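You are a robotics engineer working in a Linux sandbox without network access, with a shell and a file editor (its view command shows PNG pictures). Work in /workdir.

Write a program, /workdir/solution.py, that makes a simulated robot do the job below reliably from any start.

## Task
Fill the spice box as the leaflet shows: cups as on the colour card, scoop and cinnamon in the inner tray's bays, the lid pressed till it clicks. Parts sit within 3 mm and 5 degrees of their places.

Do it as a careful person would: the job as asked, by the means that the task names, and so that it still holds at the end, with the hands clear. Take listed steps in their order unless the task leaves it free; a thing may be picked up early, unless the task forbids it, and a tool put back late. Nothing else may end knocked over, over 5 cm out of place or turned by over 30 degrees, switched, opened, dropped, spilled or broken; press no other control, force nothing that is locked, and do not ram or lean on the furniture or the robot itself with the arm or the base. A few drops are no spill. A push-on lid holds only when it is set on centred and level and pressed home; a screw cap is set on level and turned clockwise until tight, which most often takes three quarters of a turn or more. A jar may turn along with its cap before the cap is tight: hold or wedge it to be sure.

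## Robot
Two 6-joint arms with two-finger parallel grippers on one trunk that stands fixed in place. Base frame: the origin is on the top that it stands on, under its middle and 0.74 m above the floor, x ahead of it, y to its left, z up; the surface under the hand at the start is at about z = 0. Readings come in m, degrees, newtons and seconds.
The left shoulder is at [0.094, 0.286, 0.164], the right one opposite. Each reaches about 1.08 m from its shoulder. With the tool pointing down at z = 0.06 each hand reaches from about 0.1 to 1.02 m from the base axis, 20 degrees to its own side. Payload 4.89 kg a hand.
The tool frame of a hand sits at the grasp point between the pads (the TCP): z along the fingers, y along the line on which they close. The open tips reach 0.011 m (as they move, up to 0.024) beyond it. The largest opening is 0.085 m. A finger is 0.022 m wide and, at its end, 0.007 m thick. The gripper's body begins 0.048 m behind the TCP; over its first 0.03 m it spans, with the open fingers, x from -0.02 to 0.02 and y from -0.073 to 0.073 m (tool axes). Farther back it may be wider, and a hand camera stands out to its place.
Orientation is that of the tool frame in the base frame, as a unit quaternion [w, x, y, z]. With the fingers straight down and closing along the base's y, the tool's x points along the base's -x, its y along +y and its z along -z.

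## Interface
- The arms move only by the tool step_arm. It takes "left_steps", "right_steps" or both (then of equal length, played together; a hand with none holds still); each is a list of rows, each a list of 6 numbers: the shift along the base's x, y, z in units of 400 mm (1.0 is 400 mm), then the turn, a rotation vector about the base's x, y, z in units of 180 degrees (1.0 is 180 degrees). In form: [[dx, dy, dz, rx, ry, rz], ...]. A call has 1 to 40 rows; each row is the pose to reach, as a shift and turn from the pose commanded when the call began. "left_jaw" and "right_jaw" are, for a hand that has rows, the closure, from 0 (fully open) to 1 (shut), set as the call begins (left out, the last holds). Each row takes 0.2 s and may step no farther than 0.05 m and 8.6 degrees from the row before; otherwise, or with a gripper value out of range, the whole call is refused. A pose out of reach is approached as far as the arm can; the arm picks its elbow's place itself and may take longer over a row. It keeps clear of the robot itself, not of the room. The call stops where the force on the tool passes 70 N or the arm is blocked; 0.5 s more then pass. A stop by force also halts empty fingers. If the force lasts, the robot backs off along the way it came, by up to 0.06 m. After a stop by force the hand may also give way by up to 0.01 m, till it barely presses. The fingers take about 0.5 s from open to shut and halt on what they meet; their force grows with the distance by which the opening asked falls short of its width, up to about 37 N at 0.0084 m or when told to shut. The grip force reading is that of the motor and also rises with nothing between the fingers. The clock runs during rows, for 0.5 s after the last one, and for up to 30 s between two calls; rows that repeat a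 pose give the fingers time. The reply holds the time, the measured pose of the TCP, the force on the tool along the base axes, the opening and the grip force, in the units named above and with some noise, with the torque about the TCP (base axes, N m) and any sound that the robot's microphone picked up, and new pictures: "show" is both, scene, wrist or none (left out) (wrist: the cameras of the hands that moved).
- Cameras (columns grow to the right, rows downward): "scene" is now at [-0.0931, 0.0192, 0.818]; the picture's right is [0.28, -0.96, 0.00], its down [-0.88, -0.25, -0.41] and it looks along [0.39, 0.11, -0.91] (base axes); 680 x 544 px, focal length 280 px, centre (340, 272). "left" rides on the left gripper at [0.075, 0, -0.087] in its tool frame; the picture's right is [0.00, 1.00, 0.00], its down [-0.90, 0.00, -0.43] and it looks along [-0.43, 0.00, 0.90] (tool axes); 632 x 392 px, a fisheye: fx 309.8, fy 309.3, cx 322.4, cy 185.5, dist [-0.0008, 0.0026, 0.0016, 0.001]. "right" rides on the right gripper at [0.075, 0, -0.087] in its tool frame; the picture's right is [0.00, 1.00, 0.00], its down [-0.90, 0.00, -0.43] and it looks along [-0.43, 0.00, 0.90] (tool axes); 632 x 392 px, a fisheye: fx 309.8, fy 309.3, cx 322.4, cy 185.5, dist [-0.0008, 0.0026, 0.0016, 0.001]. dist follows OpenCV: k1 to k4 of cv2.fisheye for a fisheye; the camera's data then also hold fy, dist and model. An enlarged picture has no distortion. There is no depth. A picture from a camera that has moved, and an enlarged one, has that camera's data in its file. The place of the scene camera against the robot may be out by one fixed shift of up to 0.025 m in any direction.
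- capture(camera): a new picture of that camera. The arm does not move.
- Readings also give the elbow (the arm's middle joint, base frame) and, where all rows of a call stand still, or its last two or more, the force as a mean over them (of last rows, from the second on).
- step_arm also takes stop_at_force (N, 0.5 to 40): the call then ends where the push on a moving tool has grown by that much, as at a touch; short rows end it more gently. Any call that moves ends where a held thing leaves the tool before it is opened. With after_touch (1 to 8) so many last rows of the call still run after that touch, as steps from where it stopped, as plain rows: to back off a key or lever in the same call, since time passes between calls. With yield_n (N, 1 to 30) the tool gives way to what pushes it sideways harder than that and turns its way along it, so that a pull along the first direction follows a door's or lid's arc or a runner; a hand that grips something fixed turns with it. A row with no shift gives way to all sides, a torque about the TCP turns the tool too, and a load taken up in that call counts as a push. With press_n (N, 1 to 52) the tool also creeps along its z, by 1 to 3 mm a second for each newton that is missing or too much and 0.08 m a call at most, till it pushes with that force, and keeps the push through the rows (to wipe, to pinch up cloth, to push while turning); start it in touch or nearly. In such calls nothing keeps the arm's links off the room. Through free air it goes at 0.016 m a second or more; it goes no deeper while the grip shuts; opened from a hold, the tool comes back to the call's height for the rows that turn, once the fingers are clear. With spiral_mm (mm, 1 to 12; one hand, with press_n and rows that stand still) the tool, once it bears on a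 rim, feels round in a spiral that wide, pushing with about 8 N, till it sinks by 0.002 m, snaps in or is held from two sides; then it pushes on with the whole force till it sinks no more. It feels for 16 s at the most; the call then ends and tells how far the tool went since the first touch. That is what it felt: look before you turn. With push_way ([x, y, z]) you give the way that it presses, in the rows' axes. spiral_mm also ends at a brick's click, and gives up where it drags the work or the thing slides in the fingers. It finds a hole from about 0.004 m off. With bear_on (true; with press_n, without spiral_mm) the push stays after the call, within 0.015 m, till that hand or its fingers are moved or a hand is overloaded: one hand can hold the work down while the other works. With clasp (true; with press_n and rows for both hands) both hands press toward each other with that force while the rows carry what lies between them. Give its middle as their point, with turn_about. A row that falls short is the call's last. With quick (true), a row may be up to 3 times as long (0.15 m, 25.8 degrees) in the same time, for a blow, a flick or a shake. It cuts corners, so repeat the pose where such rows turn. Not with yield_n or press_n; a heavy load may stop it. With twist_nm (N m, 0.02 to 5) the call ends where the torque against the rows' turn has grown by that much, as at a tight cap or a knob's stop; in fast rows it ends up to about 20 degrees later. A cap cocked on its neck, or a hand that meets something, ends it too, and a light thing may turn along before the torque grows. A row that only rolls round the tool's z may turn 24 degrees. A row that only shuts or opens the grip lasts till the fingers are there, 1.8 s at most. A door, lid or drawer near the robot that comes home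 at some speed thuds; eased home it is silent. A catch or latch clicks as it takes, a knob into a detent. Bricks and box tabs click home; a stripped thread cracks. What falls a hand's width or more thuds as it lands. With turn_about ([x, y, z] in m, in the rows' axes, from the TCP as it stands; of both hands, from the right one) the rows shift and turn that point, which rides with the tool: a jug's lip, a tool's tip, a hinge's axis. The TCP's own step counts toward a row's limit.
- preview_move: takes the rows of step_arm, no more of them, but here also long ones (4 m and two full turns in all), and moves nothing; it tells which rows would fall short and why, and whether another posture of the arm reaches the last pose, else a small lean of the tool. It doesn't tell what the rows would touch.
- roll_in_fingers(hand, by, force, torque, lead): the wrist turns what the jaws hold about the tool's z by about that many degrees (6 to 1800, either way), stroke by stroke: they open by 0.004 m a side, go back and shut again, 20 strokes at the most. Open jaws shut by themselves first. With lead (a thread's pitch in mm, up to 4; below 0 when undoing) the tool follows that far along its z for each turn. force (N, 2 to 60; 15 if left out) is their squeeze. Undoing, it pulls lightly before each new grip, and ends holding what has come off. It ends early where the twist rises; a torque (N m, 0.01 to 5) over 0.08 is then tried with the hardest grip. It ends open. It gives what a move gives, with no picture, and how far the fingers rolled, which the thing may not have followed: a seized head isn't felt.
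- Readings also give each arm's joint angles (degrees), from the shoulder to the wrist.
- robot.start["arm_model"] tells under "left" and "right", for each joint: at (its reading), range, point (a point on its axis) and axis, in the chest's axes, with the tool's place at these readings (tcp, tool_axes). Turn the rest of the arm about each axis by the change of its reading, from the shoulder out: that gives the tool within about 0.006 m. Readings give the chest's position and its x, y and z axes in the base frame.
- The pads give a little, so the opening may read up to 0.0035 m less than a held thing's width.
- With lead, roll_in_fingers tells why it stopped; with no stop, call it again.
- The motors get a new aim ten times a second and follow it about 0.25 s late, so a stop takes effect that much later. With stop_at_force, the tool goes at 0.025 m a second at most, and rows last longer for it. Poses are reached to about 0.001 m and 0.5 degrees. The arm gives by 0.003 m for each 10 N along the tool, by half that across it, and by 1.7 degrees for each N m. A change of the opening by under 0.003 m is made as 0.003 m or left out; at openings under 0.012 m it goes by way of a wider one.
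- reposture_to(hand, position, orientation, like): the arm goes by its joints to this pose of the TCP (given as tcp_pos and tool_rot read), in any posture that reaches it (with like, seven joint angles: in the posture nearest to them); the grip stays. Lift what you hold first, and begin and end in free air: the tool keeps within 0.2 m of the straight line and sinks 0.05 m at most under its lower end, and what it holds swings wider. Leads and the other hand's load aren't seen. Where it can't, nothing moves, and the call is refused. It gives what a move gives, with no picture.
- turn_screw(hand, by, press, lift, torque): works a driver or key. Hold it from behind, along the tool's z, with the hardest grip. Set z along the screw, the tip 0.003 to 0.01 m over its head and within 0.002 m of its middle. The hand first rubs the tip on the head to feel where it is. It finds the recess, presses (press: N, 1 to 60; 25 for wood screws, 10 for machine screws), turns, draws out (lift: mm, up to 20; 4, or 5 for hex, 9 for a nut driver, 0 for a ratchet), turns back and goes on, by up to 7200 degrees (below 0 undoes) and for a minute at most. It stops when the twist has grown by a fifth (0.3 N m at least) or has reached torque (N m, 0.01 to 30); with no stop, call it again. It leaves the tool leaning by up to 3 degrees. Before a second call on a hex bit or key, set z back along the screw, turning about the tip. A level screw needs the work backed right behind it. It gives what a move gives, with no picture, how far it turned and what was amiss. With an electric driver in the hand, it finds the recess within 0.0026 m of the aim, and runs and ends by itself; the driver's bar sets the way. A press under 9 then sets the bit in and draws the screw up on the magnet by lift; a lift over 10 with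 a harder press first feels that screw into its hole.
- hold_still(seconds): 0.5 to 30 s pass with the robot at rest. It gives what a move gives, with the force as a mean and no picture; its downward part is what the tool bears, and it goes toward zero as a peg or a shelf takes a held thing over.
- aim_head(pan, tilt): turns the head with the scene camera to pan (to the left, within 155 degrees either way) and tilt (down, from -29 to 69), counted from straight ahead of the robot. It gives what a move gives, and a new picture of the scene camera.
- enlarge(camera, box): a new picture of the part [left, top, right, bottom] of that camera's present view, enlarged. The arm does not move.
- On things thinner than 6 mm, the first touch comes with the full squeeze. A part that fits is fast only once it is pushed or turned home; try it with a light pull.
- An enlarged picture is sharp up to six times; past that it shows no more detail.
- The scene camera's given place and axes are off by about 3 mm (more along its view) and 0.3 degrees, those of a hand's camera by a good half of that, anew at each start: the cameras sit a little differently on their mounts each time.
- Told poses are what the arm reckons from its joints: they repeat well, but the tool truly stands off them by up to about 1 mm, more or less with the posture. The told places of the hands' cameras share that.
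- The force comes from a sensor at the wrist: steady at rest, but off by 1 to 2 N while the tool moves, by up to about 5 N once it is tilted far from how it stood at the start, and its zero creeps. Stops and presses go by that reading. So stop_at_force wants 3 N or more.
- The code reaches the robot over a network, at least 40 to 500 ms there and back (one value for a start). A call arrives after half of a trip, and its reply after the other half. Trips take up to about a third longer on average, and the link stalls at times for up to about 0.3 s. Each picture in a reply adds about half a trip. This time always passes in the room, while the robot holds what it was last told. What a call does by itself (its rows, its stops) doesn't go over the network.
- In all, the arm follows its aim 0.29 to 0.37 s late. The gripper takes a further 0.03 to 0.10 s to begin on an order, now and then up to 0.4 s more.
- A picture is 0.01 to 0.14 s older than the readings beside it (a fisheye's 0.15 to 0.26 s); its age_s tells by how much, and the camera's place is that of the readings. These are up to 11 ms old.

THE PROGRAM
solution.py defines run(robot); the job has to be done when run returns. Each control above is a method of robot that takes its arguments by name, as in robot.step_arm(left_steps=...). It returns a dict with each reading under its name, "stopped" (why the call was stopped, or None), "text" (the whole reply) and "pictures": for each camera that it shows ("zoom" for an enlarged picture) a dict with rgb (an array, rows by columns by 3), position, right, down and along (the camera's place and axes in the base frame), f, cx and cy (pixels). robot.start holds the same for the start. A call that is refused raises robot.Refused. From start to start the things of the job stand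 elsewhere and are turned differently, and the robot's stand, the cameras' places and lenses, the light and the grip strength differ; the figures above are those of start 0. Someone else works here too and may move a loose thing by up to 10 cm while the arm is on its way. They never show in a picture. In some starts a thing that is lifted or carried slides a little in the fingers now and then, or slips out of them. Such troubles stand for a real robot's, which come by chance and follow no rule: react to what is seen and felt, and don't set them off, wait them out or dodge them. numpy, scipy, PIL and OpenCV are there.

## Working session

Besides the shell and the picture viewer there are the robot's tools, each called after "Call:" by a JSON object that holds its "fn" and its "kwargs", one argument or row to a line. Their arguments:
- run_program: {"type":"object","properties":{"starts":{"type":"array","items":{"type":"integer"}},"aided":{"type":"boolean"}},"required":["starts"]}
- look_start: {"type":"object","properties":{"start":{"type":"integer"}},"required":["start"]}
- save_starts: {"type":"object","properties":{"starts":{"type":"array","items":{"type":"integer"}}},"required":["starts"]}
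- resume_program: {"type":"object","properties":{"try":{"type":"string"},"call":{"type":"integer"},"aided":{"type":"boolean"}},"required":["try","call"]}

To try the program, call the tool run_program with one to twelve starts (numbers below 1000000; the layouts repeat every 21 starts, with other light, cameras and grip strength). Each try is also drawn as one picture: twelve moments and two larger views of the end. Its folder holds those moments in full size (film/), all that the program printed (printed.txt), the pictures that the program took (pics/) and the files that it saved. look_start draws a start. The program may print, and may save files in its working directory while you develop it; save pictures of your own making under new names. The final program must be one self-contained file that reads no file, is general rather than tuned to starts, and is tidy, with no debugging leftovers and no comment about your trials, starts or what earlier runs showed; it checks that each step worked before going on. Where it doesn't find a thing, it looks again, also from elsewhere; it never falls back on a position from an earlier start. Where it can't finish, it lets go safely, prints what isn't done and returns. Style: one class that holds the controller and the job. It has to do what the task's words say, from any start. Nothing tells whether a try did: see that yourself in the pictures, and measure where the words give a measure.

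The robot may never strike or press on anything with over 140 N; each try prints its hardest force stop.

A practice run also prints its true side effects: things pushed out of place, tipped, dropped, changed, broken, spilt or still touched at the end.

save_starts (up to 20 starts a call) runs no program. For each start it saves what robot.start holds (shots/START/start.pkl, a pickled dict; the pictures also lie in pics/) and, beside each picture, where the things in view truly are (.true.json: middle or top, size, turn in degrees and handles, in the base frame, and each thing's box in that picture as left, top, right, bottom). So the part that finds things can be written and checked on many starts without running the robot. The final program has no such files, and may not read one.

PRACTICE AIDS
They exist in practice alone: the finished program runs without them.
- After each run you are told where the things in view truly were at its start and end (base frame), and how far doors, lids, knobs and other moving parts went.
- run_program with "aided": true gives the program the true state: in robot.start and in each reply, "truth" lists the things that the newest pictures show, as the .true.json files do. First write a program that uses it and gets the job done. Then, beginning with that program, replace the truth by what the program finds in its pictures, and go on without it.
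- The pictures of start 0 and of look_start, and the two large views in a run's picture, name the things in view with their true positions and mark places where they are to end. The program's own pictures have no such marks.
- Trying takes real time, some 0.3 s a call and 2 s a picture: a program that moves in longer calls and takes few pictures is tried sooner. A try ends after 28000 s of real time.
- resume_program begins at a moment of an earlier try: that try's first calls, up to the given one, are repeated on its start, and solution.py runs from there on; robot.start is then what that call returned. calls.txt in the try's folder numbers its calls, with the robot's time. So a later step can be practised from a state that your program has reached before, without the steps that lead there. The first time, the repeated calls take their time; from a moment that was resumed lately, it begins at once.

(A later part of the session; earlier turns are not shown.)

```bash
cd /workdir; sed -n 1,380p dev/sol.py
```

```text
"""Fills the spice box as its leaflet and colour card show, and presses the lid shut.

A pose is [x, y, z, yaw, pitch, roll] in metres and degrees, in the base frame.  A thing's pose is
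that of the middle of its foot, with x along its length.  A hand's pose is that of its TCP; its
angles are zero with the fingers straight down and the camera toward the robot, and its pitch is
called lean.
"""
import cv2
import numpy as np
from scipy import ndimage
from scipy.spatial.transform import Rotation

# The job, in the leaflet's order.  Each cup's bearing in the ring is that on the colour card.
CUPS = {"salt": None, "cardamom": -60, "chilli": -120, "turmeric": 180, "cumin": 120, "coriander": 60, "mustard": 0}
PARTS = [*CUPS, "tray", "cinnamon", "scoop", "lid"]
THINGS = ["box", *PARTS]
RING_RADIUS, BAY_OFFSET = 0.059, 0.0422
BOX_RADIUS, BOX_HEIGHT = 0.092, 0.074
SEAT = {"box": 0.0, "cup": 0.004, "tray": 0.042, "cinnamon": 0.045, "scoop": 0.045, "lid": 0.063}
TOLERANCE = {"cup": 0.0018, "tray": 0.0014, "cinnamon": 0.0015, "scoop": 0.0015, "lid": 0.0018}
TURN_TOLERANCE = 2.3
MOST_TRIES = 16
HOLDERS = {"cup": "box", "cinnamon": "tray", "scoop": "tray"}
SYMMETRY = {"tray": 180, "cinnamon": 180, "scoop": 360}
LONG = ("cinnamon", "scoop")
COVERS = ("tray", "lid")

# The room that things take up, as upright cylinders: (place along the thing, radius, height).
BULK = {
    "box": [(0, 0.093, BOX_HEIGHT)],
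    "cup": [(0, 0.028, 0.038)],
    "tray": [(0, 0.087, 0.008), (0, 0.0105, 0.027)],
    "cinnamon": [(x, 0.014, 0.019) for x in (-0.026, 0, 0.026)],
    "scoop": [(x, 0.014, 0.014) for x in (-0.0235, 0, 0.0235)],
    "lid": [(0, 0.097, 0.016), (0, 0.014, 0.040)],
}

# Grips: the opening on the thing, the opening to come and go with, the opening asked for to hold,
# the fingertips' height over the thing's foot, the pads' bite, and for long things the hand's turn
# and place on them.  A thing goes into the box by its first grip; the second serves to bring it out
# of a tight spot.  Cups stand too close in the box for anything but fingers spread inside them.
# These reach almost to the spice, so they let go a little higher, lest they drag it as they shut.
# The cinnamon narrows toward its top, so fingers at its sides feel deeper, for what it lies on.
SPREAD = dict(width=0.030, free=0.008, hold=0.030, tips=0.0247, bite=0, spare=0.0018)
GRIPS = {
    "cup": [SPREAD, dict(width=0.054, free=0.070, hold=0.047, tips=0.010, bite=0.012)],
    "tray": [dict(width=0.021, free=0.033, hold=0.011, tips=0.011, bite=0.008)],
    "cinnamon": [dict(width=0.072, free=0.084, hold=0.063, tips=0.0068, bite=0.004, turn=90),
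                 dict(width=0.020, free=0.032, hold=0.011, tips=0.002, bite=0.003, turn=0, deeper=0.004)],
    "scoop": [dict(width=0.012, free=0.023, hold=0.0, tips=0.0064, bite=0.003, turn=0, along=0.005),
              dict(width=0.074, free=0.085, hold=0.065, tips=0.003, bite=0.003, turn=90)],
    "lid": [dict(width=0.028, free=0.042, hold=0.018, tips=0.021, bite=0.010)],
}
# To roll a long thing over: for each turn of the hand on it, the lean to take it and the lean to leave it.
ROLLS = {90: (-27, 51), -90: (51, -27)}

# Colours against that of the table: log red/green, log green/blue, log green.
TINT = np.array([[1, 0, 0], [-1, 1, 1], [0, -1, 0]], np.float32)
TINT_SCATTER = np.float32([0.06, 0.10, 0.40])
COLOURS = {
    "salt": (-0.28, -0.22, 0.77), "cardamom": (-0.41, 0.34, 0.12), "chilli": (0.75, -0.10, -0.60),
    "turmeric": (0.06, 1.05, 0.36), "cumin": (0.0, 0.10, -0.29), "coriander": (-0.13, 0.12, 0.30),
    "mustard": (-0.20, -0.22, -0.68), "cinnamon": (0.20, 0.13, -0.12), "scoop": (-0.08, 0.10, 0.65),
    "table": (0, 0, 0),
}
CELL = 0.002

# The robot.  A finger's back is FINGER_THICKNESS from its pad at FINGER_RISE over its tip.
HANDS = ("left", "right")
OTHER = {"left": "right", "right": "left"}
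DOWN = np.diag([-1.0, 1.0, -1.0])
UP = np.array([0, 0, 1.0, 0, 0, 0])
EYE, SIGHT = np.array([0.075, 0, -0.087]), np.array([-0.326, 0, 0.946])
OPEN = 0.085
FINGER_RISE = np.array([0, 0.006, 0.008, 0.016, 0.026, 0.033, 0.040, 0.055, 0.070])
FINGER_THICKNESS = np.array([0.007, 0.007, 0.012, 0.013, 0.014, 0.017, 0.024, 0.035, 0.045])
WRIST, WRIST_NEAREST, WRIST_FARTHEST = 0.242, 0.236, 0.86
WRIST_AHEAD, WRIST_ASIDE = 0.100, 0.134
SHOULDER_HEIGHT, UPPER_ARM, FOREARM, ARM_RADIUS = 0.164, 0.425, 0.392, 0.06
CRUISE = 0.14
PARKED = {"left": np.array([-0.03, 0.91, 0.30, 70, 0, 0]), "right": np.array([0.40, -0.40, 0.30, 0, 0, 0])}
LOOKOUTS = [(0.20, -0.45), (0.42, -0.36), (0.40, -0.08), (0.15, -0.19),
            (0.13, 0.17), (0.40, 0.15), (0.22, 0.38), (0.42, 0.45), (0.20, 0.60)]

# What the arms keep clear of: the head's mast, the wall on the right, and the card and leaflet at the back.
MAST, SIDE_WALL, BACK = np.array([-0.13, 0]), -0.69, 0.55


class SpiceBoxFiller:
    def __init__(self, robot):
        self.robot = robot
        self.reply = robot.start
        self.base = {hand: np.array(robot.start["arm_model"][hand]["point"][0][:2]) for hand in HANDS}
        self.shapes = self.build_shapes()
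        self.mount = {}
        self.places = {}
        self.hand = None
        self.load = None
        self.clicked = False
        self.upturned = {}
        self.latest = None
        self.tries = dict.fromkeys(PARTS, 0)
        self.placings = dict.fromkeys(PARTS, 0)
        self.balks = []

    # ------------------------------------------------------------------ the job

    def run(self):
        try:
            self.survey()
            for hand in ("right", "left"):
                self.calibrate(hand)
            while not self.clicked:
                name = next((part for part in PARTS if not self.in_place(part)), None)
                self.tries[name or "lid"] += 1
                if self.tries[name or "lid"] > MOST_TRIES:
                    raise RuntimeError(f"the {name or 'lid'} will not go to its place")
                if name is None:
                    self.press_lid()
                elif name in self.upturned and (way := self.choose(self.rolls(name, self.places[name]))):
                    self.roll_over(name, *way)
                else:
                    self.transfer(name)
            print("The spice box is filled and its lid has clicked shut.")
        except (RuntimeError, self.robot.Refused) as trouble:
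            undone = [part for part in PARTS if part == "lid" or not self.in_place(part)]
            print(f"Stopped: {trouble}. Not done: {', '.join(undone)}.")
        self.withdraw()

    def withdraw(self):
        if self.load:
            self.set_aside()
        if self.hand:
            self.park(self.hand)

    def goal(self, name):
        """A part's place; a bay's lies halfway between where the box and where the tray would have it."""
        box = self.places["box"]
        goal = np.array([*box[:2], SEAT[self.kind(name)], 90, 0, 0])
        if CUPS.get(name) is not None:
            goal[:2] += RING_RADIUS * self.heading(CUPS[name])
        elif name in LONG and self.in_box("tray"):
            tray = self.places["tray"]
            goal[3] = -90 + self.wrap(tray[3] - 90, 180) / 2
            side = 90 if name == "cinnamon" else -90
            goal[:2] = (box[:2] + tray[:2]) / 2 + BAY_OFFSET * self.heading(goal[3] + side)
        return goal

    def over_box(self, pose):
        return "box" in self.places and self.apart(pose, self.places["box"]) < BOX_RADIUS

    def in_box(self, name):
        return name in self.places and self.over_box(self.places[name])

    def grounded(self, name, pose):
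        """The pose upright, at the height at which the thing would stand there."""
        return np.r_[pose[:2], SEAT[self.kind(name)] if self.over_box(pose) else 0, pose[3], 0, 0]

    def askew(self, name):
        """Whether the thing is tilted, is upturned or lies on something that is not its seat."""
        off = self.places[name] - self.grounded(name, self.places[name])
        return abs(off[2]) > 0.004 or self.tilt(off) > 4 or name in self.upturned

    def covered(self, name):
        covers = {"cup": COVERS, "lid": ()}.get(self.kind(name), ("lid",))
        return self.in_box(name) and any(self.in_box(cover) for cover in covers)

    def in_place(self, name):
        """Whether the part sits in its place; one that has just been put there is judged more strictly."""
        if not self.in_box(name) or self.askew(name):
            return False
        pose, goal = self.places[name], self.goal(name)
        turned = abs(self.wrap(pose[3] - goal[3], SYMMETRY[name])) if name in SYMMETRY else 0
        slack = 1 if name == self.latest and self.placings[name] < 4 else 1.45
        close = self.apart(pose, goal) <= slack * TOLERANCE[self.kind(name)] and turned <= slack * TURN_TOLERANCE
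        return close or self.covered(name)

    def transfer(self, name):
        """Moves a part to its place, or else to a spot from which it can be taken there."""
        self.latest = name
        way = None if self.askew(name) else self.choose(self.ways(name, self.places[name], self.goal(name)))
        spot, (hand, grip, take, leave) = (None, way) if way else self.stopover(name)
        done = self.pick(name, grip, take) and self.place(leave, spot)
        self.placings[name] += done and spot is None
        if not done:
            self.balks.append(self.attempt(name, hand, take))
        if name in self.upturned or not (done or (name in CUPS and self.in_box(name))):
            self.locate(name)
        if not (name in COVERS and self.askew(name)):
            self.inspect()

    def roll_over(self, name, hand, grip, take, leave):
        """Rolls a long thing onto its next side, always the same way round."""
        rolled = self.pick(name, grip, take) and self.travel(hand, leave + 0.015 * UP, 0.04)
        if rolled:
            self.lower(leave)
        else:
            self.balks.append(self.attempt(name, hand, take))
        if self.load:
            self.let_go()
        self.locate(name)

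    def pick(self, name, grip, take):
        """Grips a thing after a last look at it; an upturned one is known better from the look round it."""
        hand, planned = self.hand, self.places[name].copy()
        top = planned[2] + BULK[self.kind(name)][-1][2]
        landmark = HOLDERS.get(self.kind(name), name) if self.in_box(name) else name
        hover = self.raised(take, max(top + 0.012, 0.048) + self.tip(grip["free"]))
        if not self.travel(hand, hover, opening=grip["free"]):
            return False
        if name not in self.upturned and not self.follow(self.picture(), landmark):
            return False
        deeper = grip.get("deeper", 0)
        if self.lower(self.carried(take, planned, self.places[name]) - deeper * UP) > deeper + 0.002:
            return False
        self.set_opening(grip["hold"])
        self.load = dict(name=name, grip=grip, hand=self.pose(hand), thing=self.places[name].copy())
        if abs(self.opening() - grip["width"]) > 0.005:
            self.let_go()
            return False
        self.check_load(self.picture())
        return True

    def place(self, leave, spot):
        """Carries the load to its place, or to a spot on the table, and lets it go there."""
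        name = self.load["name"]
        holder = HOLDERS.get(self.kind(name)) if spot is None else None
        for _ in range(3):
            if not self.carry(self.carried(self.load["hand"], self.load["thing"], self.target(name, leave, spot))):
                break
            view = self.picture()
            if not self.check_load(view) or (holder and not self.follow(view, holder)):
                break
            if self.set_down(self.target(name, leave, spot)):
                return True
        self.set_aside()
        return False

    def target(self, name, leave, spot):
        """Where the load is to stand, turned so that the hand's yaw comes nearest to the planned one."""
        target = self.goal(name) if spot is None else spot.copy()
        yaw = self.load["thing"][3] + leave[3] - self.load["hand"][3]
        target[3] = yaw + self.wrap(target[3] - yaw, SYMMETRY[name]) if name in SYMMETRY else yaw
        return target

    def carry(self, leave):
        """Takes the load over the hand's pose leave, just high enough to clear the box."""
        hand, start = self.hand, self.pose(self.hand)
        overhang = self.load["hand"][2] - self.load["thing"][2] + 0.1 * np.radians(self.tilt(self.load["thing"]))
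        height = BOX_HEIGHT + 0.016 + overhang
        lifted = start + np.clip(height - start[2], 0, 0.012) * UP
        above = np.r_[leave[:2], height, leave[3:]]
        return self.move(hand, [lifted], 0.006) and self.travel(hand, above, height, pace=0.028)

    def check_load(self, view):
        """Tells whether the load is in the fingers, and notes how it sits there if enough of it shows.

        Spread fingers centre a cup, which counts as much as the picture does.
        """
        hand, load = self.pose(self.hand), self.load
        expected = self.carried(load["thing"], load["hand"], hand)
        seen, agreement = self.fit(view, load["name"], expected, 0.45)
        if agreement >= 0.65:
            middle = (seen[:2] + hand[:2]) / 2 if load["grip"] is SPREAD else seen[:2]
            load.update(hand=hand, thing=np.r_[middle, expected[2], seen[3], expected[4:]])
        return agreement >= 0.42 if load["grip"] is SPREAD else not self.dropped()

    def dropped(self):
        """Whether pinching fingers have shut on nothing."""
        return self.load["grip"] is not SPREAD and self.opening() < self.load["grip"]["hold"] + 0.002

    def set_down(self, target):
        """Lets the load go at the target, unless it touches something too early."""
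        hand, load = self.hand, self.load
        leeway = 0.007 if target[2] else 0.025
        leave = self.carried(load["hand"], load["thing"], target) + load["grip"].get("spare", 0) * UP
        self.move(hand, [np.r_[leave[:2], self.pose(hand)[2] - 0.006, leave[3:]]], 0.004)
        if self.lower(leave) > leeway or self.dropped():
            return False
        self.places[load["name"]] = target
        self.let_go()
        return True

    def let_go(self):
        self.set_opening(self.load["grip"]["free"])
        self.load = None
        self.rise(self.hand)

    def set_aside(self):
        """Frees the hand: puts the load, if it is still there, on a free spot near where it came from."""
        hand, load, name = self.hand, self.load, self.load["name"]
        for spot in self.free_spots(name, self.places[name])[:20]:
            leave = self.carried(load["hand"], load["thing"], spot)
            if (not self.dropped() and self.in_reach(hand, leave) and self.can_visit(hand, leave)
                    and self.carry(leave) and self.set_down(spot)):
                return
        if not self.dropped():
            self.lower(self.pose(hand) * [1, 1, 0, 1, 1, 1])
        self.places[name] = self.grounded(name, self.carried(load["thing"], load["hand"], self.pose(hand)))
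        self.let_go()

    def press_lid(self):
        """Presses on the knob with the shut fingers, harder each time, till the lid clicks."""
        hand, lid = self.hand, self.places["lid"]
        knob = np.array([*lid[:2], SEAT["lid"] + BULK["lid"][1][2] + self.tip(0), self.pose(hand)[3], 0, 0])
        self.travel(hand, knob + 0.02 * UP, opening=0)
        early = self.lower(knob - 0.004 * UP) - 0.004
        if self.reply["stopped"] and early < 0.004:
            for force in (25, 38, 52):
                if not self.clicked:
                    self.step(hand, [[0] * 6] * 10, press_n=force)
        self.rise(hand, CRUISE + 0.03)
        if not self.clicked:
            self.locate("lid")
            self.transfer("lid")

    # ------------------------------------------------------------------ planning

    def grasp(self, grip, thing, yaw, lean):
        slant = np.radians(lean)
        height = grip["tips"] + grip["bite"] * np.cos(slant) + 0.011 * abs(np.sin(slant))
        touch = np.r_[thing[:2] + grip.get("along", 0) * self.heading(thing[3]), thing[2] + height, yaw, lean, 0]
        pose = self.backed(touch, self.tip(min(grip["width"], grip["free"])) - grip["bite"])
        return self.carried(pose, np.r_[thing[:4], 0, 0], thing) if self.tilt(thing) else pose

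    def hand_points(self, pose, opening):
        reach = self.tip(opening)
        corners = np.vstack([
            np.c_[np.where(FINGER_RISE < 0.03, 0.0115, 0.0135), opening / 2 + FINGER_THICKNESS, reach - FINGER_RISE],
            [[0.0115, opening / 2, reach], [0.02, opening / 2 + 0.014, reach - 0.039], [0.02, 0.073, -0.048],
             [0.02, 0.04, -0.048]], np.linspace([0.04, 0.03, -0.08], [0.046, 0.046, -0.16], 5)])
        points = np.vstack([corners * [x, y, 1] for x in (-1, 0, 1) for y in (-1, 1)]
                           + [EYE + [x, y, 0.015] for x in (-0.015, 0.025) for y in (-0.025, 0.025)])
        return points @ (self.axes(pose) @ DOWN).T + pose[:3]

    def cylinders(self, names):
        """The robot's posts and the named things as rows of x, y, radius and top."""
        rows = [[*base, 0.08, 0.25] for base in self.base.values()] + [[0, 0, 0.06, 1.0]]
        for name in names:
            pose = self.places[name]
            rows += [[*pose[:2] + along * self.heading(pose[3]), radius, pose[2] + height]
                     for along, radius, height in BULK[self.kind(name)]]
        return np.array(rows)

    def awkwardness(self, hand, pose, opening, obstacles, margin):
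        """Grows as the hand nears other things or leans; infinite where it cannot go with that margin to the box."""
        if not self.in_reach(hand, pose):
            return np.inf
        points = self.hand_points(pose, opening)
        beside = np.linalg.norm(points[:, None, :2] - obstacles[:, :2], axis=2) - obstacles[:, 2]
        gaps = np.maximum(beside, points[:, 2:] - obstacles[:, 3]).min(0)
        wall = np.abs(np.linalg.norm(points[:, :2] - self.places["box"][:2], axis=1) - BOX_RADIUS) - 0.001
        gaps = np.r_[gaps, np.maximum(wall, points[:, 2] - BOX_HEIGHT).min() - margin]
        if gaps.min() < 0.001:
            return np.inf
        twist = abs(self.wrap(pose[3] - self.bearing(pose[:2] - self.base[hand])))
        cramped = np.interp(self.apart(pose, self.base[hand]), [0.20, 0.26], [0.4, 0.03])
        return 30 * np.exp(-gaps / 0.006).sum() + 0.5 * self.tilt(pose) + cramped * twist

    def ways(self, name, start, end):
        """Ways to bring a thing from start to end, best first, as (hand, grip, take, leave)."""
        grips = GRIPS[self.kind(name)][:1 if end[2] > 0 or (name in CUPS and start[2] > 0) else 2]
        found = []
        for hand in HANDS:
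            if any(pose[2] == 0 and self.apart(pose, self.base[OTHER[hand]]) < 0.3 for pose in (start, end)):
                continue
            for rank, grip in enumerate(self.widest_first(grips) if name in self.upturned else grips):
                for cost, take, leave in self.grasp_pairs(name, hand, grip, start, end):
                    cost += 30 * rank + 40 * (hand != self.hand) + 60 * self.balks.count(self.attempt(name, hand, take))
                    found.append((cost, (hand, grip, take, leave)))
        return [way for _, way in sorted(found, key=lambda entry: entry[0])]

    def grasp_pairs(self, name, hand, grip, start, end):
        """Yields the cost and the two hand poses of each hold that has room both at start and at end."""
        ignored = (name, "box", *(CUPS if grip is SPREAD else ()))
        obstacles = self.cylinders([other for other in self.places if other not in ignored])
        standing = obstacles[obstacles[:, 3] > start[2] + 0.006]
        opening = max(grip["free"], grip["width"])
        yaws = start[3] + grip["turn"] + np.array([0, 180]) if "turn" in grip else np.arange(-180, 180, 15)
        turns = np.arange(0, 360, SYMMETRY.get(name, 15)) + (end[3] - start[3] if name in SYMMETRY else 0)
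```

```bash
cd /workdir; sed -n 380,740p dev/sol.py
```

```text
        turns = np.arange(0, 360, SYMMETRY.get(name, 15)) + (end[3] - start[3] if name in SYMMETRY else 0)
        for lean in [0] if grip is SPREAD else range(0, 41, 5):
            leaves = {}
            for yaw in yaws:
                take = self.unwound(hand, self.grasp(grip, start, yaw, lean))
                cost = self.awkwardness(hand, take, opening, standing, 0 if start[2] else 0.002)
                for turn in turns if cost < np.inf else ():
                    key = round(yaw + turn) % 360
                    if key not in leaves:
                        leave = self.unwound(hand, self.grasp(grip, end, yaw + turn, lean))
                        leaves[key] = leave, self.awkwardness(hand, leave, opening, obstacles, 0.002)
                    leave, more = leaves[key]
                    if more < np.inf:
                        yield cost + more + 0.03 * abs(leave[3] - take[3]), take, leave

    def rolls(self, name, pose):
        """Ways, not yet failed, to take a long thing by its ends and to put it back with the hand leaning over.

        A leaning pad reaches down to the thing only near its lower corner, so the hand aims with that.
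        """
        hand, grip, pose = self.hand, self.widest_first(GRIPS[name])[0], self.grounded(name, pose)
        obstacles = self.cylinders([other for other in self.places if other != name])
        found = []
        for turn, leans in ROLLS.items():
            take, leave = (self.unwound(hand, self.grasp(grip, pose, pose[3] + turn, lean)) for lean in leans)
            take[:2] -= np.sign(take[4]) * 0.004 * self.heading(take[3])
            cost = sum(self.awkwardness(hand, end, OPEN, obstacles, 0.002) for end in (take, leave))
            farthest = max(self.backed(self.raised(end, CRUISE), WRIST)[0] for end in (take, leave))
            if cost < np.inf and farthest < BACK and self.attempt(name, hand, take) not in self.balks:
                found.append((cost, (hand, grip, take, leave)))
        return [way for _, way in sorted(found, key=lambda entry: entry[0])]

    @staticmethod
    def widest_first(grips):
        return sorted(grips, key=lambda grip: -grip["width"])

    @staticmethod
    def attempt(name, hand, take):
        """What tells one way of taking a thing from another."""
        return name, hand, round(take[3] / 15), round(take[4] / 5)

    def choose(self, ways, previews=24):
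        """The first of the ways that the arm can really go."""
        refused = set()
        for hand, grip, take, leave in ways:
            if len(refused) >= previews:
                break
            if (hand, *take) in refused or (hand, *leave) in refused:
                continue
            self.change_to(hand)
            if not self.can_visit(hand, take):
                refused.add((hand, *take))
            elif not self.can_visit(hand, take, leave):
                refused.add((hand, *leave))
            else:
                return hand, grip, take, leave
        return None

    def free_spots(self, name, near):
        """Poses on the open table, a little way from near, that leave room round the thing; nearest first."""
        obstacles = self.cylinders([other for other in self.places if other != name])
        size = max(abs(along) + radius for along, radius, _ in BULK[self.kind(name)])
        spots = np.mgrid[0.08:0.47 - size:0.02, -0.44:0.62:0.02].reshape(2, -1).T
        room = np.linalg.norm(spots[:, None] - obstacles[:, :2], axis=2) - obstacles[:, 2] - size
        spots = spots[(room.min(1) > 0.025) & (room[:, :2].min(1) > 0.18 - size)]
        poses = [np.array([*spot, 0, near[3], 0, 0]) for spot in spots if self.apart(spot, near) > 0.06]
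        return sorted(poses, key=lambda pose: self.apart(pose, near))

    def stopover(self, name):
        """A spot on the table from which the part can go on, and a way to bring it there."""
        start, chances = self.places[name], 8
        for count, spot in enumerate(self.free_spots(name, start)):
            if name in self.upturned:
                spot[3] += 70 * count
                onward = self.choose(self.rolls(name, spot))
            else:
                spot[3] += 45 * (chances % 3 - 1) * (name in SYMMETRY)
                onward = self.ways(name, spot, self.goal(name))
            if onward:
                way = self.choose(self.ways(name, start, spot))
                if way is not None:
                    return spot, way
                chances -= 1
                if not chances:
                    break
        raise RuntimeError(f"no hand can get at the {name}")

    # ------------------------------------------------------------------ looking

    def survey(self, near=None):
        """Looks over the table, first from high up and then from closer, till every thing is found."""
        points = LOOKOUTS if near is None else sorted(LOOKOUTS, key=lambda point: self.apart(point, near))
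        for distance, shift in ((0.38, (0, 0)), (0.27, (-0.06, 0.06)), (0.27, (0.07, -0.07))):
            for point in points:
                missing = [name for name in THINGS if name not in self.places]
                if not missing:
                    return
                view = self.look(HANDS[point[1] < 0], np.array([*np.add(point, shift), 0]), distance)
                for name in missing if view else ():
                    self.find(view, name)
        missing = [name for name in THINGS if name not in self.places]
        if missing:
            raise RuntimeError(f"the {' and the '.join(missing)} cannot be found")

    def locate(self, name):
        """Finds a thing anew: where it was last, and failing that anywhere."""
        contents = self.contents() if name == "box" else []
        last = self.places.pop(name)
        self.upturned.pop(name, None)
        if name in (*COVERS, *LONG):
            views = self.look_round(last)
            self.find_fallen(views, name)
            if name == "scoop" and name not in self.places:
                self.upturned[name] = "any scoop"
                self.find_fallen(views, name)
        elif view := self.look(self.hand, last[:3] + [0, 0, 0.03], 0.25):
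            self.find(view, name)
        self.survey(last)
        for part in contents:
            self.places[part][:2] += self.places["box"][:2] - last[:2]
        if name == "scoop":
            self.check_scoop(name)
        elif name == "cinnamon":
            self.check_cinnamon(name)

    def check_scoop(self, name):
        """Notes from a close look whether the scoop's open bowl faces up."""
        pose = self.places[name]
        view = self.look(self.hand, pose[:3], 0.22)
        self.upturned.pop(name, None)
        if not view or self.measure(self.closer(view, name, pose), name, pose, 0.62) is None:
            self.upturned[name] = "any scoop"

    def check_cinnamon(self, name):
        """Notes from a close look whether the bundle lies face up: one stick on top, with unbroken twine over it."""
        view = self.look(self.hand, self.places[name][:3], 0.22)
        view = view and self.closer(view, name, self.places[name])
        pose = view and self.measure(view, name, self.places[name])
        if pose is not None:
            along, across = np.meshgrid(np.linspace(-0.02, 0.02, 161), np.linspace(-0.004, 0.004, 17))
            top = np.dstack([along, across, np.full_like(along, 0.018)]) @ self.axes(pose).T + pose[:3]
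            red, _, blue = np.moveaxis(self.sample(view, top), -1, 0)
            bark, twine = np.median(red, 1), (blue - red)[:, 64:97].max(1) - np.median(blue - red)
            if bark.min() < min(bark[0], bark[-1]) - 0.3:
                self.upturned[name] = "inverted cinnamon"
                self.places[name] = self.grounded(name, pose)
            elif twine.min() < 0.5 * twine.max():
                self.upturned[name] = "cinnamon"

    def contents(self):
        return [part for part in PARTS if self.in_box(part)]

    def note(self, name, pose):
        """Sets a thing's pose; what it holds goes with it."""
        for part in self.contents():
            if name in ("box", HOLDERS.get(self.kind(part))):
                self.places[part][:2] += pose[:2] - self.places[name][:2]
        self.places[name] = pose

    def follow(self, view, name):
        """Measures a thing where it was last seen; tells whether it is still there."""
        seen = self.measure(view, name, self.places[name], 0.45)
        if seen is not None:
            self.note(name, seen)
        return seen is not None

    def inspect(self):
        """Measures the box and all that shows in it."""
        view = self.look_into_box()
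        for name in [name for name in ["box", *self.contents()] if not self.covered(name)]:
            if not (view and self.follow(view, name)):
                self.locate(name)
                view = self.look_into_box()

    def calibrate(self, hand):
        """Finds how the camera truly sits on the hand, from the empty box's rim seen from three sides."""
        for _ in range(3):
            self.change_to(hand)
            box = self.places["box"]
            facing = self.bearing(box[:2] - self.base[hand])
            views = [self.look_into_box(facing + turn + np.array([0, -20, 20, -40, 40])) for turn in (-100, 100, 0)]
            views = [view for view in views if view]
            start = np.r_[np.zeros(6), box[:2]]
            state, slack = start.copy(), np.array([0.002, 0.002, 0.004] + [0.003] * 3 + [0.05] * 2)
            for reach in (0.009, 0.005, 0.002, 0.0015) if len(views) > 1 else ():
                terms = []
                for view in views:
                    view = self.remounted(view, state[:6])
                    points, planes, misses, strength = self.trace(view, "box", np.r_[state[6:], box[2:]], reach)
                    swing = np.cross(planes, points - view["position"])
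                    terms.append(np.c_[-planes @ view["tool"], swing @ view["tool"], planes[:, :2], misses, strength])
                terms = np.vstack(terms)
                state += self.solve(terms[:, :8], terms[:, 8], terms[:, 9], state - start, slack, reach)
            box = np.r_[state[6:], box[2:]]
            fits = [self.measure(self.remounted(view, state[:6]), "box", box) for view in views]
            if len(views) > 1 and all(seen is not None and np.abs(seen - box)[:2].max() < 0.0015 for seen in fits):
                self.mount[hand] = state[:6]
                self.note("box", box)
                return
            self.locate("box")
        raise RuntimeError("the box cannot be measured")

    def look_round(self, place):
        points = [place[:2], *(place[:2] + 0.09 * self.heading(np.array([0, 120, 240])))]
        return [view for point in points if (view := self.look(self.hand, np.r_[point, 0.04], 0.27))]

    def look_into_box(self, yaws=None):
        view = self.look(self.hand, self.places["box"][:3] + [0, 0, BOX_HEIGHT], 0.23, yaws)
        return view and self.closer(view, "box", self.places["box"])

    def look(self, hand, point, distance, yaws=None):
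        """A picture with the point in the free part of the hand camera's view, or None."""
        self.change_to(hand)
        facing, posts, poses = self.bearing(point[:2] - self.base[hand]), self.cylinders([]), []
        for lean in (10, 19, 27, 35, 43):
            for yaw in facing + np.arange(-90, 91, 30) if yaws is None else yaws:
                pose = np.array([0, 0, 0, yaw, lean, 0.0])
                pose[:3] = point - self.axes(pose) @ DOWN @ (EYE + distance * SIGHT)
                room = np.linalg.norm(self.hand_points(pose, OPEN)[:, None, :2] - posts[:, :2], axis=2) - posts[:, 2]
                if self.in_reach(hand, pose) and room.min() > 0.03:
                    poses.append((abs(lean - 19) + 0.1 * abs(yaw - (facing if yaws is None else yaws[0])), pose))
        for _, pose in sorted(poses, key=lambda entry: entry[0])[:14]:
            if self.can_visit(hand, pose):
                self.rise(hand)
                if self.travel(hand, pose, opening=OPEN):
                    return self.picture()
        return None

    def picture(self):
        self.reply = self.robot.hold_still(seconds=0.5)
        view = self.view_of(self.robot.capture(camera=self.hand)["pictures"][self.hand])
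        grid = self.plane(view["position"], 0.3, 0, 0.005)
        tints = self.sample(view, grid)[self.visible(view, grid)] @ TINT
        warm = tints[(tints[:, 0] > 0.12) & (tints[:, 0] < 0.5)]
        view["wood"] = np.median(warm if len(warm) else tints, 0)
        return view

    def closer(self, view, name, pose):
        """An enlarged picture of the thing."""
        pixels = self.project(view, self.outline(view, name, pose)[0])
        size = view["log"].shape[1::-1]
        half = min(0.55 * np.ptp(pixels, axis=0).max() + 12, min(size) / 2)
        middle = np.clip((pixels.min(0) + pixels.max(0)) / 2, half, np.subtract(size, half))
        box = [int(edge) for edge in (*(middle - half), *(middle + half))]
        return self.view_of(self.robot.enlarge(camera=self.hand, box=box)["pictures"]["zoom"]) | {"wood": view["wood"]}

    def view_of(self, picture):
        pose = self.pose(self.hand)
        view = dict(picture, log=np.log(picture["rgb"].astype(np.float32) + 12),
                    axes=np.array([picture["right"], picture["down"], picture["along"]]).T,
                    tcp=pose[:3], tool=self.axes(pose) @ DOWN, opening=self.opening(),
                    height_slack=0.0007 if self.hand in self.mount else 0.003)
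        return self.remounted(view, self.mount.get(self.hand, np.zeros(6)))

    @staticmethod
    def remounted(view, mount):
        return dict(view, position=view["position"] + view["tool"] @ mount[:3],
                    axes=Rotation.from_rotvec(view["tool"] @ mount[3:]).as_matrix() @ view["axes"])

    # ------------------------------------------------------------------ reading pictures

    def build_shapes(self):
        """For each thing: the mix of log colours that falls across its edges, the edges, and a patch of its colour.

        An edge is cut across at many points.  Each cut has five corners: x, y, z and the edge's normal.
        """
        def cuts(points, normals, profile):
            out, z = np.array(profile + profile[-1:] * (5 - len(profile))).T
            return np.array([np.c_[point + out[:, None] * normal, z, [normal] * 5]
                             for point, normal in zip(points, normals)])

        def circle(radius, *heights, side=1, count=48, x=0.0, gap=0):
            out = self.heading(np.linspace(gap, 360 - gap, 2 * count + 1)[1::2])
            return cuts(out * radius + [x, 0], out * side, [(0, z) for z in heights])

        def lines(x, y, length, apart, normal, profile, side=1):
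            marks = np.linspace(-0.5, 0.5, max(3, int(length / 0.004)))[:, None] * length * self.heading(normal + 90)
            return np.vstack([cuts(marks + [x, y] + out * apart / 2, [out * side] * len(marks), profile)
                              for out in self.heading(np.array([normal, normal + 180]))])

        bays = [lines(0, y, length - 0.009, apart + side * 0.0036, normal, [(0, 0.008)], side)
                for y in (-BAY_OFFSET, BAY_OFFSET) for side in (-1, 1)
                for length, apart, normal in ((0.087, 0.037, 90), (0.037, 0.087, 0))]
        sticks = [(0.0094, 0.0026), (0.010, 0.005), (0.0094, 0.0074), (0.0042, 0.0165), (0.003, 0.0177)]
        twine = lines(0, 0, 0.005, 0.003, 0, [(0, 0.0185)], side=-1)
        handle = lines(0.0135, 0, 0.040, 0.011, 90, [(0, 0.0125), (0, 0.006)])
        shapes = {
            "box": ((-1, 0, 1), [circle(0.0918, BOX_HEIGHT, count=120)]),
            "cup": ((0, 0, 0.8), [circle(0.0277, 0.038), circle(0.0259, 0.038, side=-1)]),
            "salt": ((0, 0, 1.2), [circle(0.0275, 0.038), circle(0.0257, 0.038, 0.024, side=-1)]),
            "tray": ((1, 0, -0.5), [circle(0.0877, 0.010, count=72), circle(0.0825, 0.010, side=-1, count=72), *bays]),
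            "cinnamon": ((1.6, -1.6, 0), [lines(0, 0, 0.066, 0, 90, sticks), twine,
                                          lines(0, 0, 0.012, 0.072, 0, [(0, 0.003), (0, 0.010)])]),
            "inverted cinnamon": ((1.6, -1.6, 0), [lines(0, 0, 0.066, 0, 90, [(y, 0.0185 - z) for y, z in sticks]),
                                                   lines(0, 0, 0.012, 0.071, 0, [(0, 0.009), (0, 0.015)]), twine]),
            "scoop": ((0.3, 1.3, -1), [handle, lines(0, 0, 0.004, 0.073, 0, [(0, 0.010), (0, 0.006)])[:3],
                                       circle(0.0135, 0.014, count=16, x=-0.0235, gap=40),
                                       circle(0.0113, 0.014, side=-1, count=16, x=-0.0235)]),
            "any scoop": ((0.3, 1.3, -1), [handle, lines(0, 0, 0.004, 0.0725, 0, [(0, 0.011), (0, 0.006)])]),
            "lid": ((-0.6, 0, 1.2), [circle(0.0945, 0.016, 0.001, count=90), circle(0.0704, 0.016, side=-1, count=72)]),
        }
        patches = {"cup": np.vstack([circle(radius, 0.034, count=16) for radius in (0.008, 0.016)]),
                   "cinnamon": lines(0, 0, 0.055, 0.006, 90, [(0, 0.015)]),
                   **dict.fromkeys(("scoop", "any scoop"), lines(0.0135, 0, 0.032, 0.004, 90, [(0, 0.012)]))}
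        return {name: dict(mix=np.float32(mix), edges=np.vstack(edges), patch=patches.get(self.kind(name)))
                for name in (*CUPS, *shapes) for mix, edges in [shapes.get(name, shapes["cup"])]}

    def shape(self, name):
        """The shape that the thing shows; an upturned scoop is known only by its handle and its ends."""
        return self.shapes[self.upturned.get(name, name)]

    @staticmethod
    def plane(centre, half, height, cell):
        marks = np.arange(-half, half, cell)
        return np.stack(np.broadcast_arrays(centre[0] + marks[:, None], centre[1] + marks, height), -1)

    @staticmethod
    def project(view, points):
        x, y, z = np.moveaxis((points - view["position"]) @ view["axes"], -1, 0)
        if view.get("model") == "fisheye":
            off = np.hypot(x, y) + 1e-9
            angle = np.arctan2(off, z)
            scale = angle * np.polyval([*view["dist"][::-1], 1], angle ** 2) / off
        else:
            scale = 1 / np.maximum(z, 1e-3)
        return np.stack([view["cx"] + view["f"] * x * scale, view["cy"] + view.get("fy", view["f"]) * y * scale], -1)

    def sample(self, view, points):
        pixels = (self.project(view, points) - 0.5).astype(np.float32)
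        return cv2.remap(view["log"], pixels[..., 0], pixels[..., 1], cv2.INTER_LINEAR, borderMode=cv2.BORDER_REPLICATE)

    def visible(self, view, points):
        """Which points lie in the picture and not behind the box's wall or the hand's own fingers."""
        middle = np.array(view["log"].shape[1::-1]) / 2
        rays = points - view["position"]
        seen = (np.abs(self.project(view, points) - middle) < middle - 3).all(-1)
        seen &= rays @ view["axes"][:, 2] > 0.55 * np.linalg.norm(rays, axis=-1)
        if "box" in self.places:
            level = points + rays * np.maximum(BOX_HEIGHT - 0.004 - points[..., 2:], 0) / rays[..., 2:]
            radii = np.linalg.norm(np.stack([points, level])[..., :2] - self.places["box"][:2], axis=-1)
            seen &= np.equal(*(radii < 0.089))
        eye, rays = (view["position"] - view["tcp"]) @ view["tool"], rays @ view["tool"]
        for x in (0.013, 0, -0.013):
            share = (x - eye[0]) / np.minimum(rays[..., 0], -1e-6)
            beside = np.abs(eye[1] + share * rays[..., 1]) - view["opening"] / 2
            rise = self.tip(view["opening"]) - eye[2] - share * rays[..., 2]
            thickness = np.interp(rise, FINGER_RISE, FINGER_THICKNESS)
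            finger = (rise > -0.002) & (beside > -0.003) & (beside < thickness + 0.003)
            seen &= ~((share < 1) & (finger | (rise > 0.052)))
        return seen

    def colour_fits(self, view, name, pose):
        """Whether the colour there is the thing's, and nearer to that than to what it might be taken for."""
        if name not in COLOURS:
            return True
        points = self.shape(name)["patch"][:, 0, :3] @ self.axes(pose).T + pose[:3]
        tints = self.sample(view, points[None])[0][self.visible(view, points)] @ TINT - view["wood"]
        if len(tints) < len(points) / 3:
            return False
        misses = {other: np.linalg.norm((np.median(tints, 0) - COLOURS[other]) / TINT_SCATTER)
                  for other in (CUPS if name in CUPS else (name, "table"))}
```

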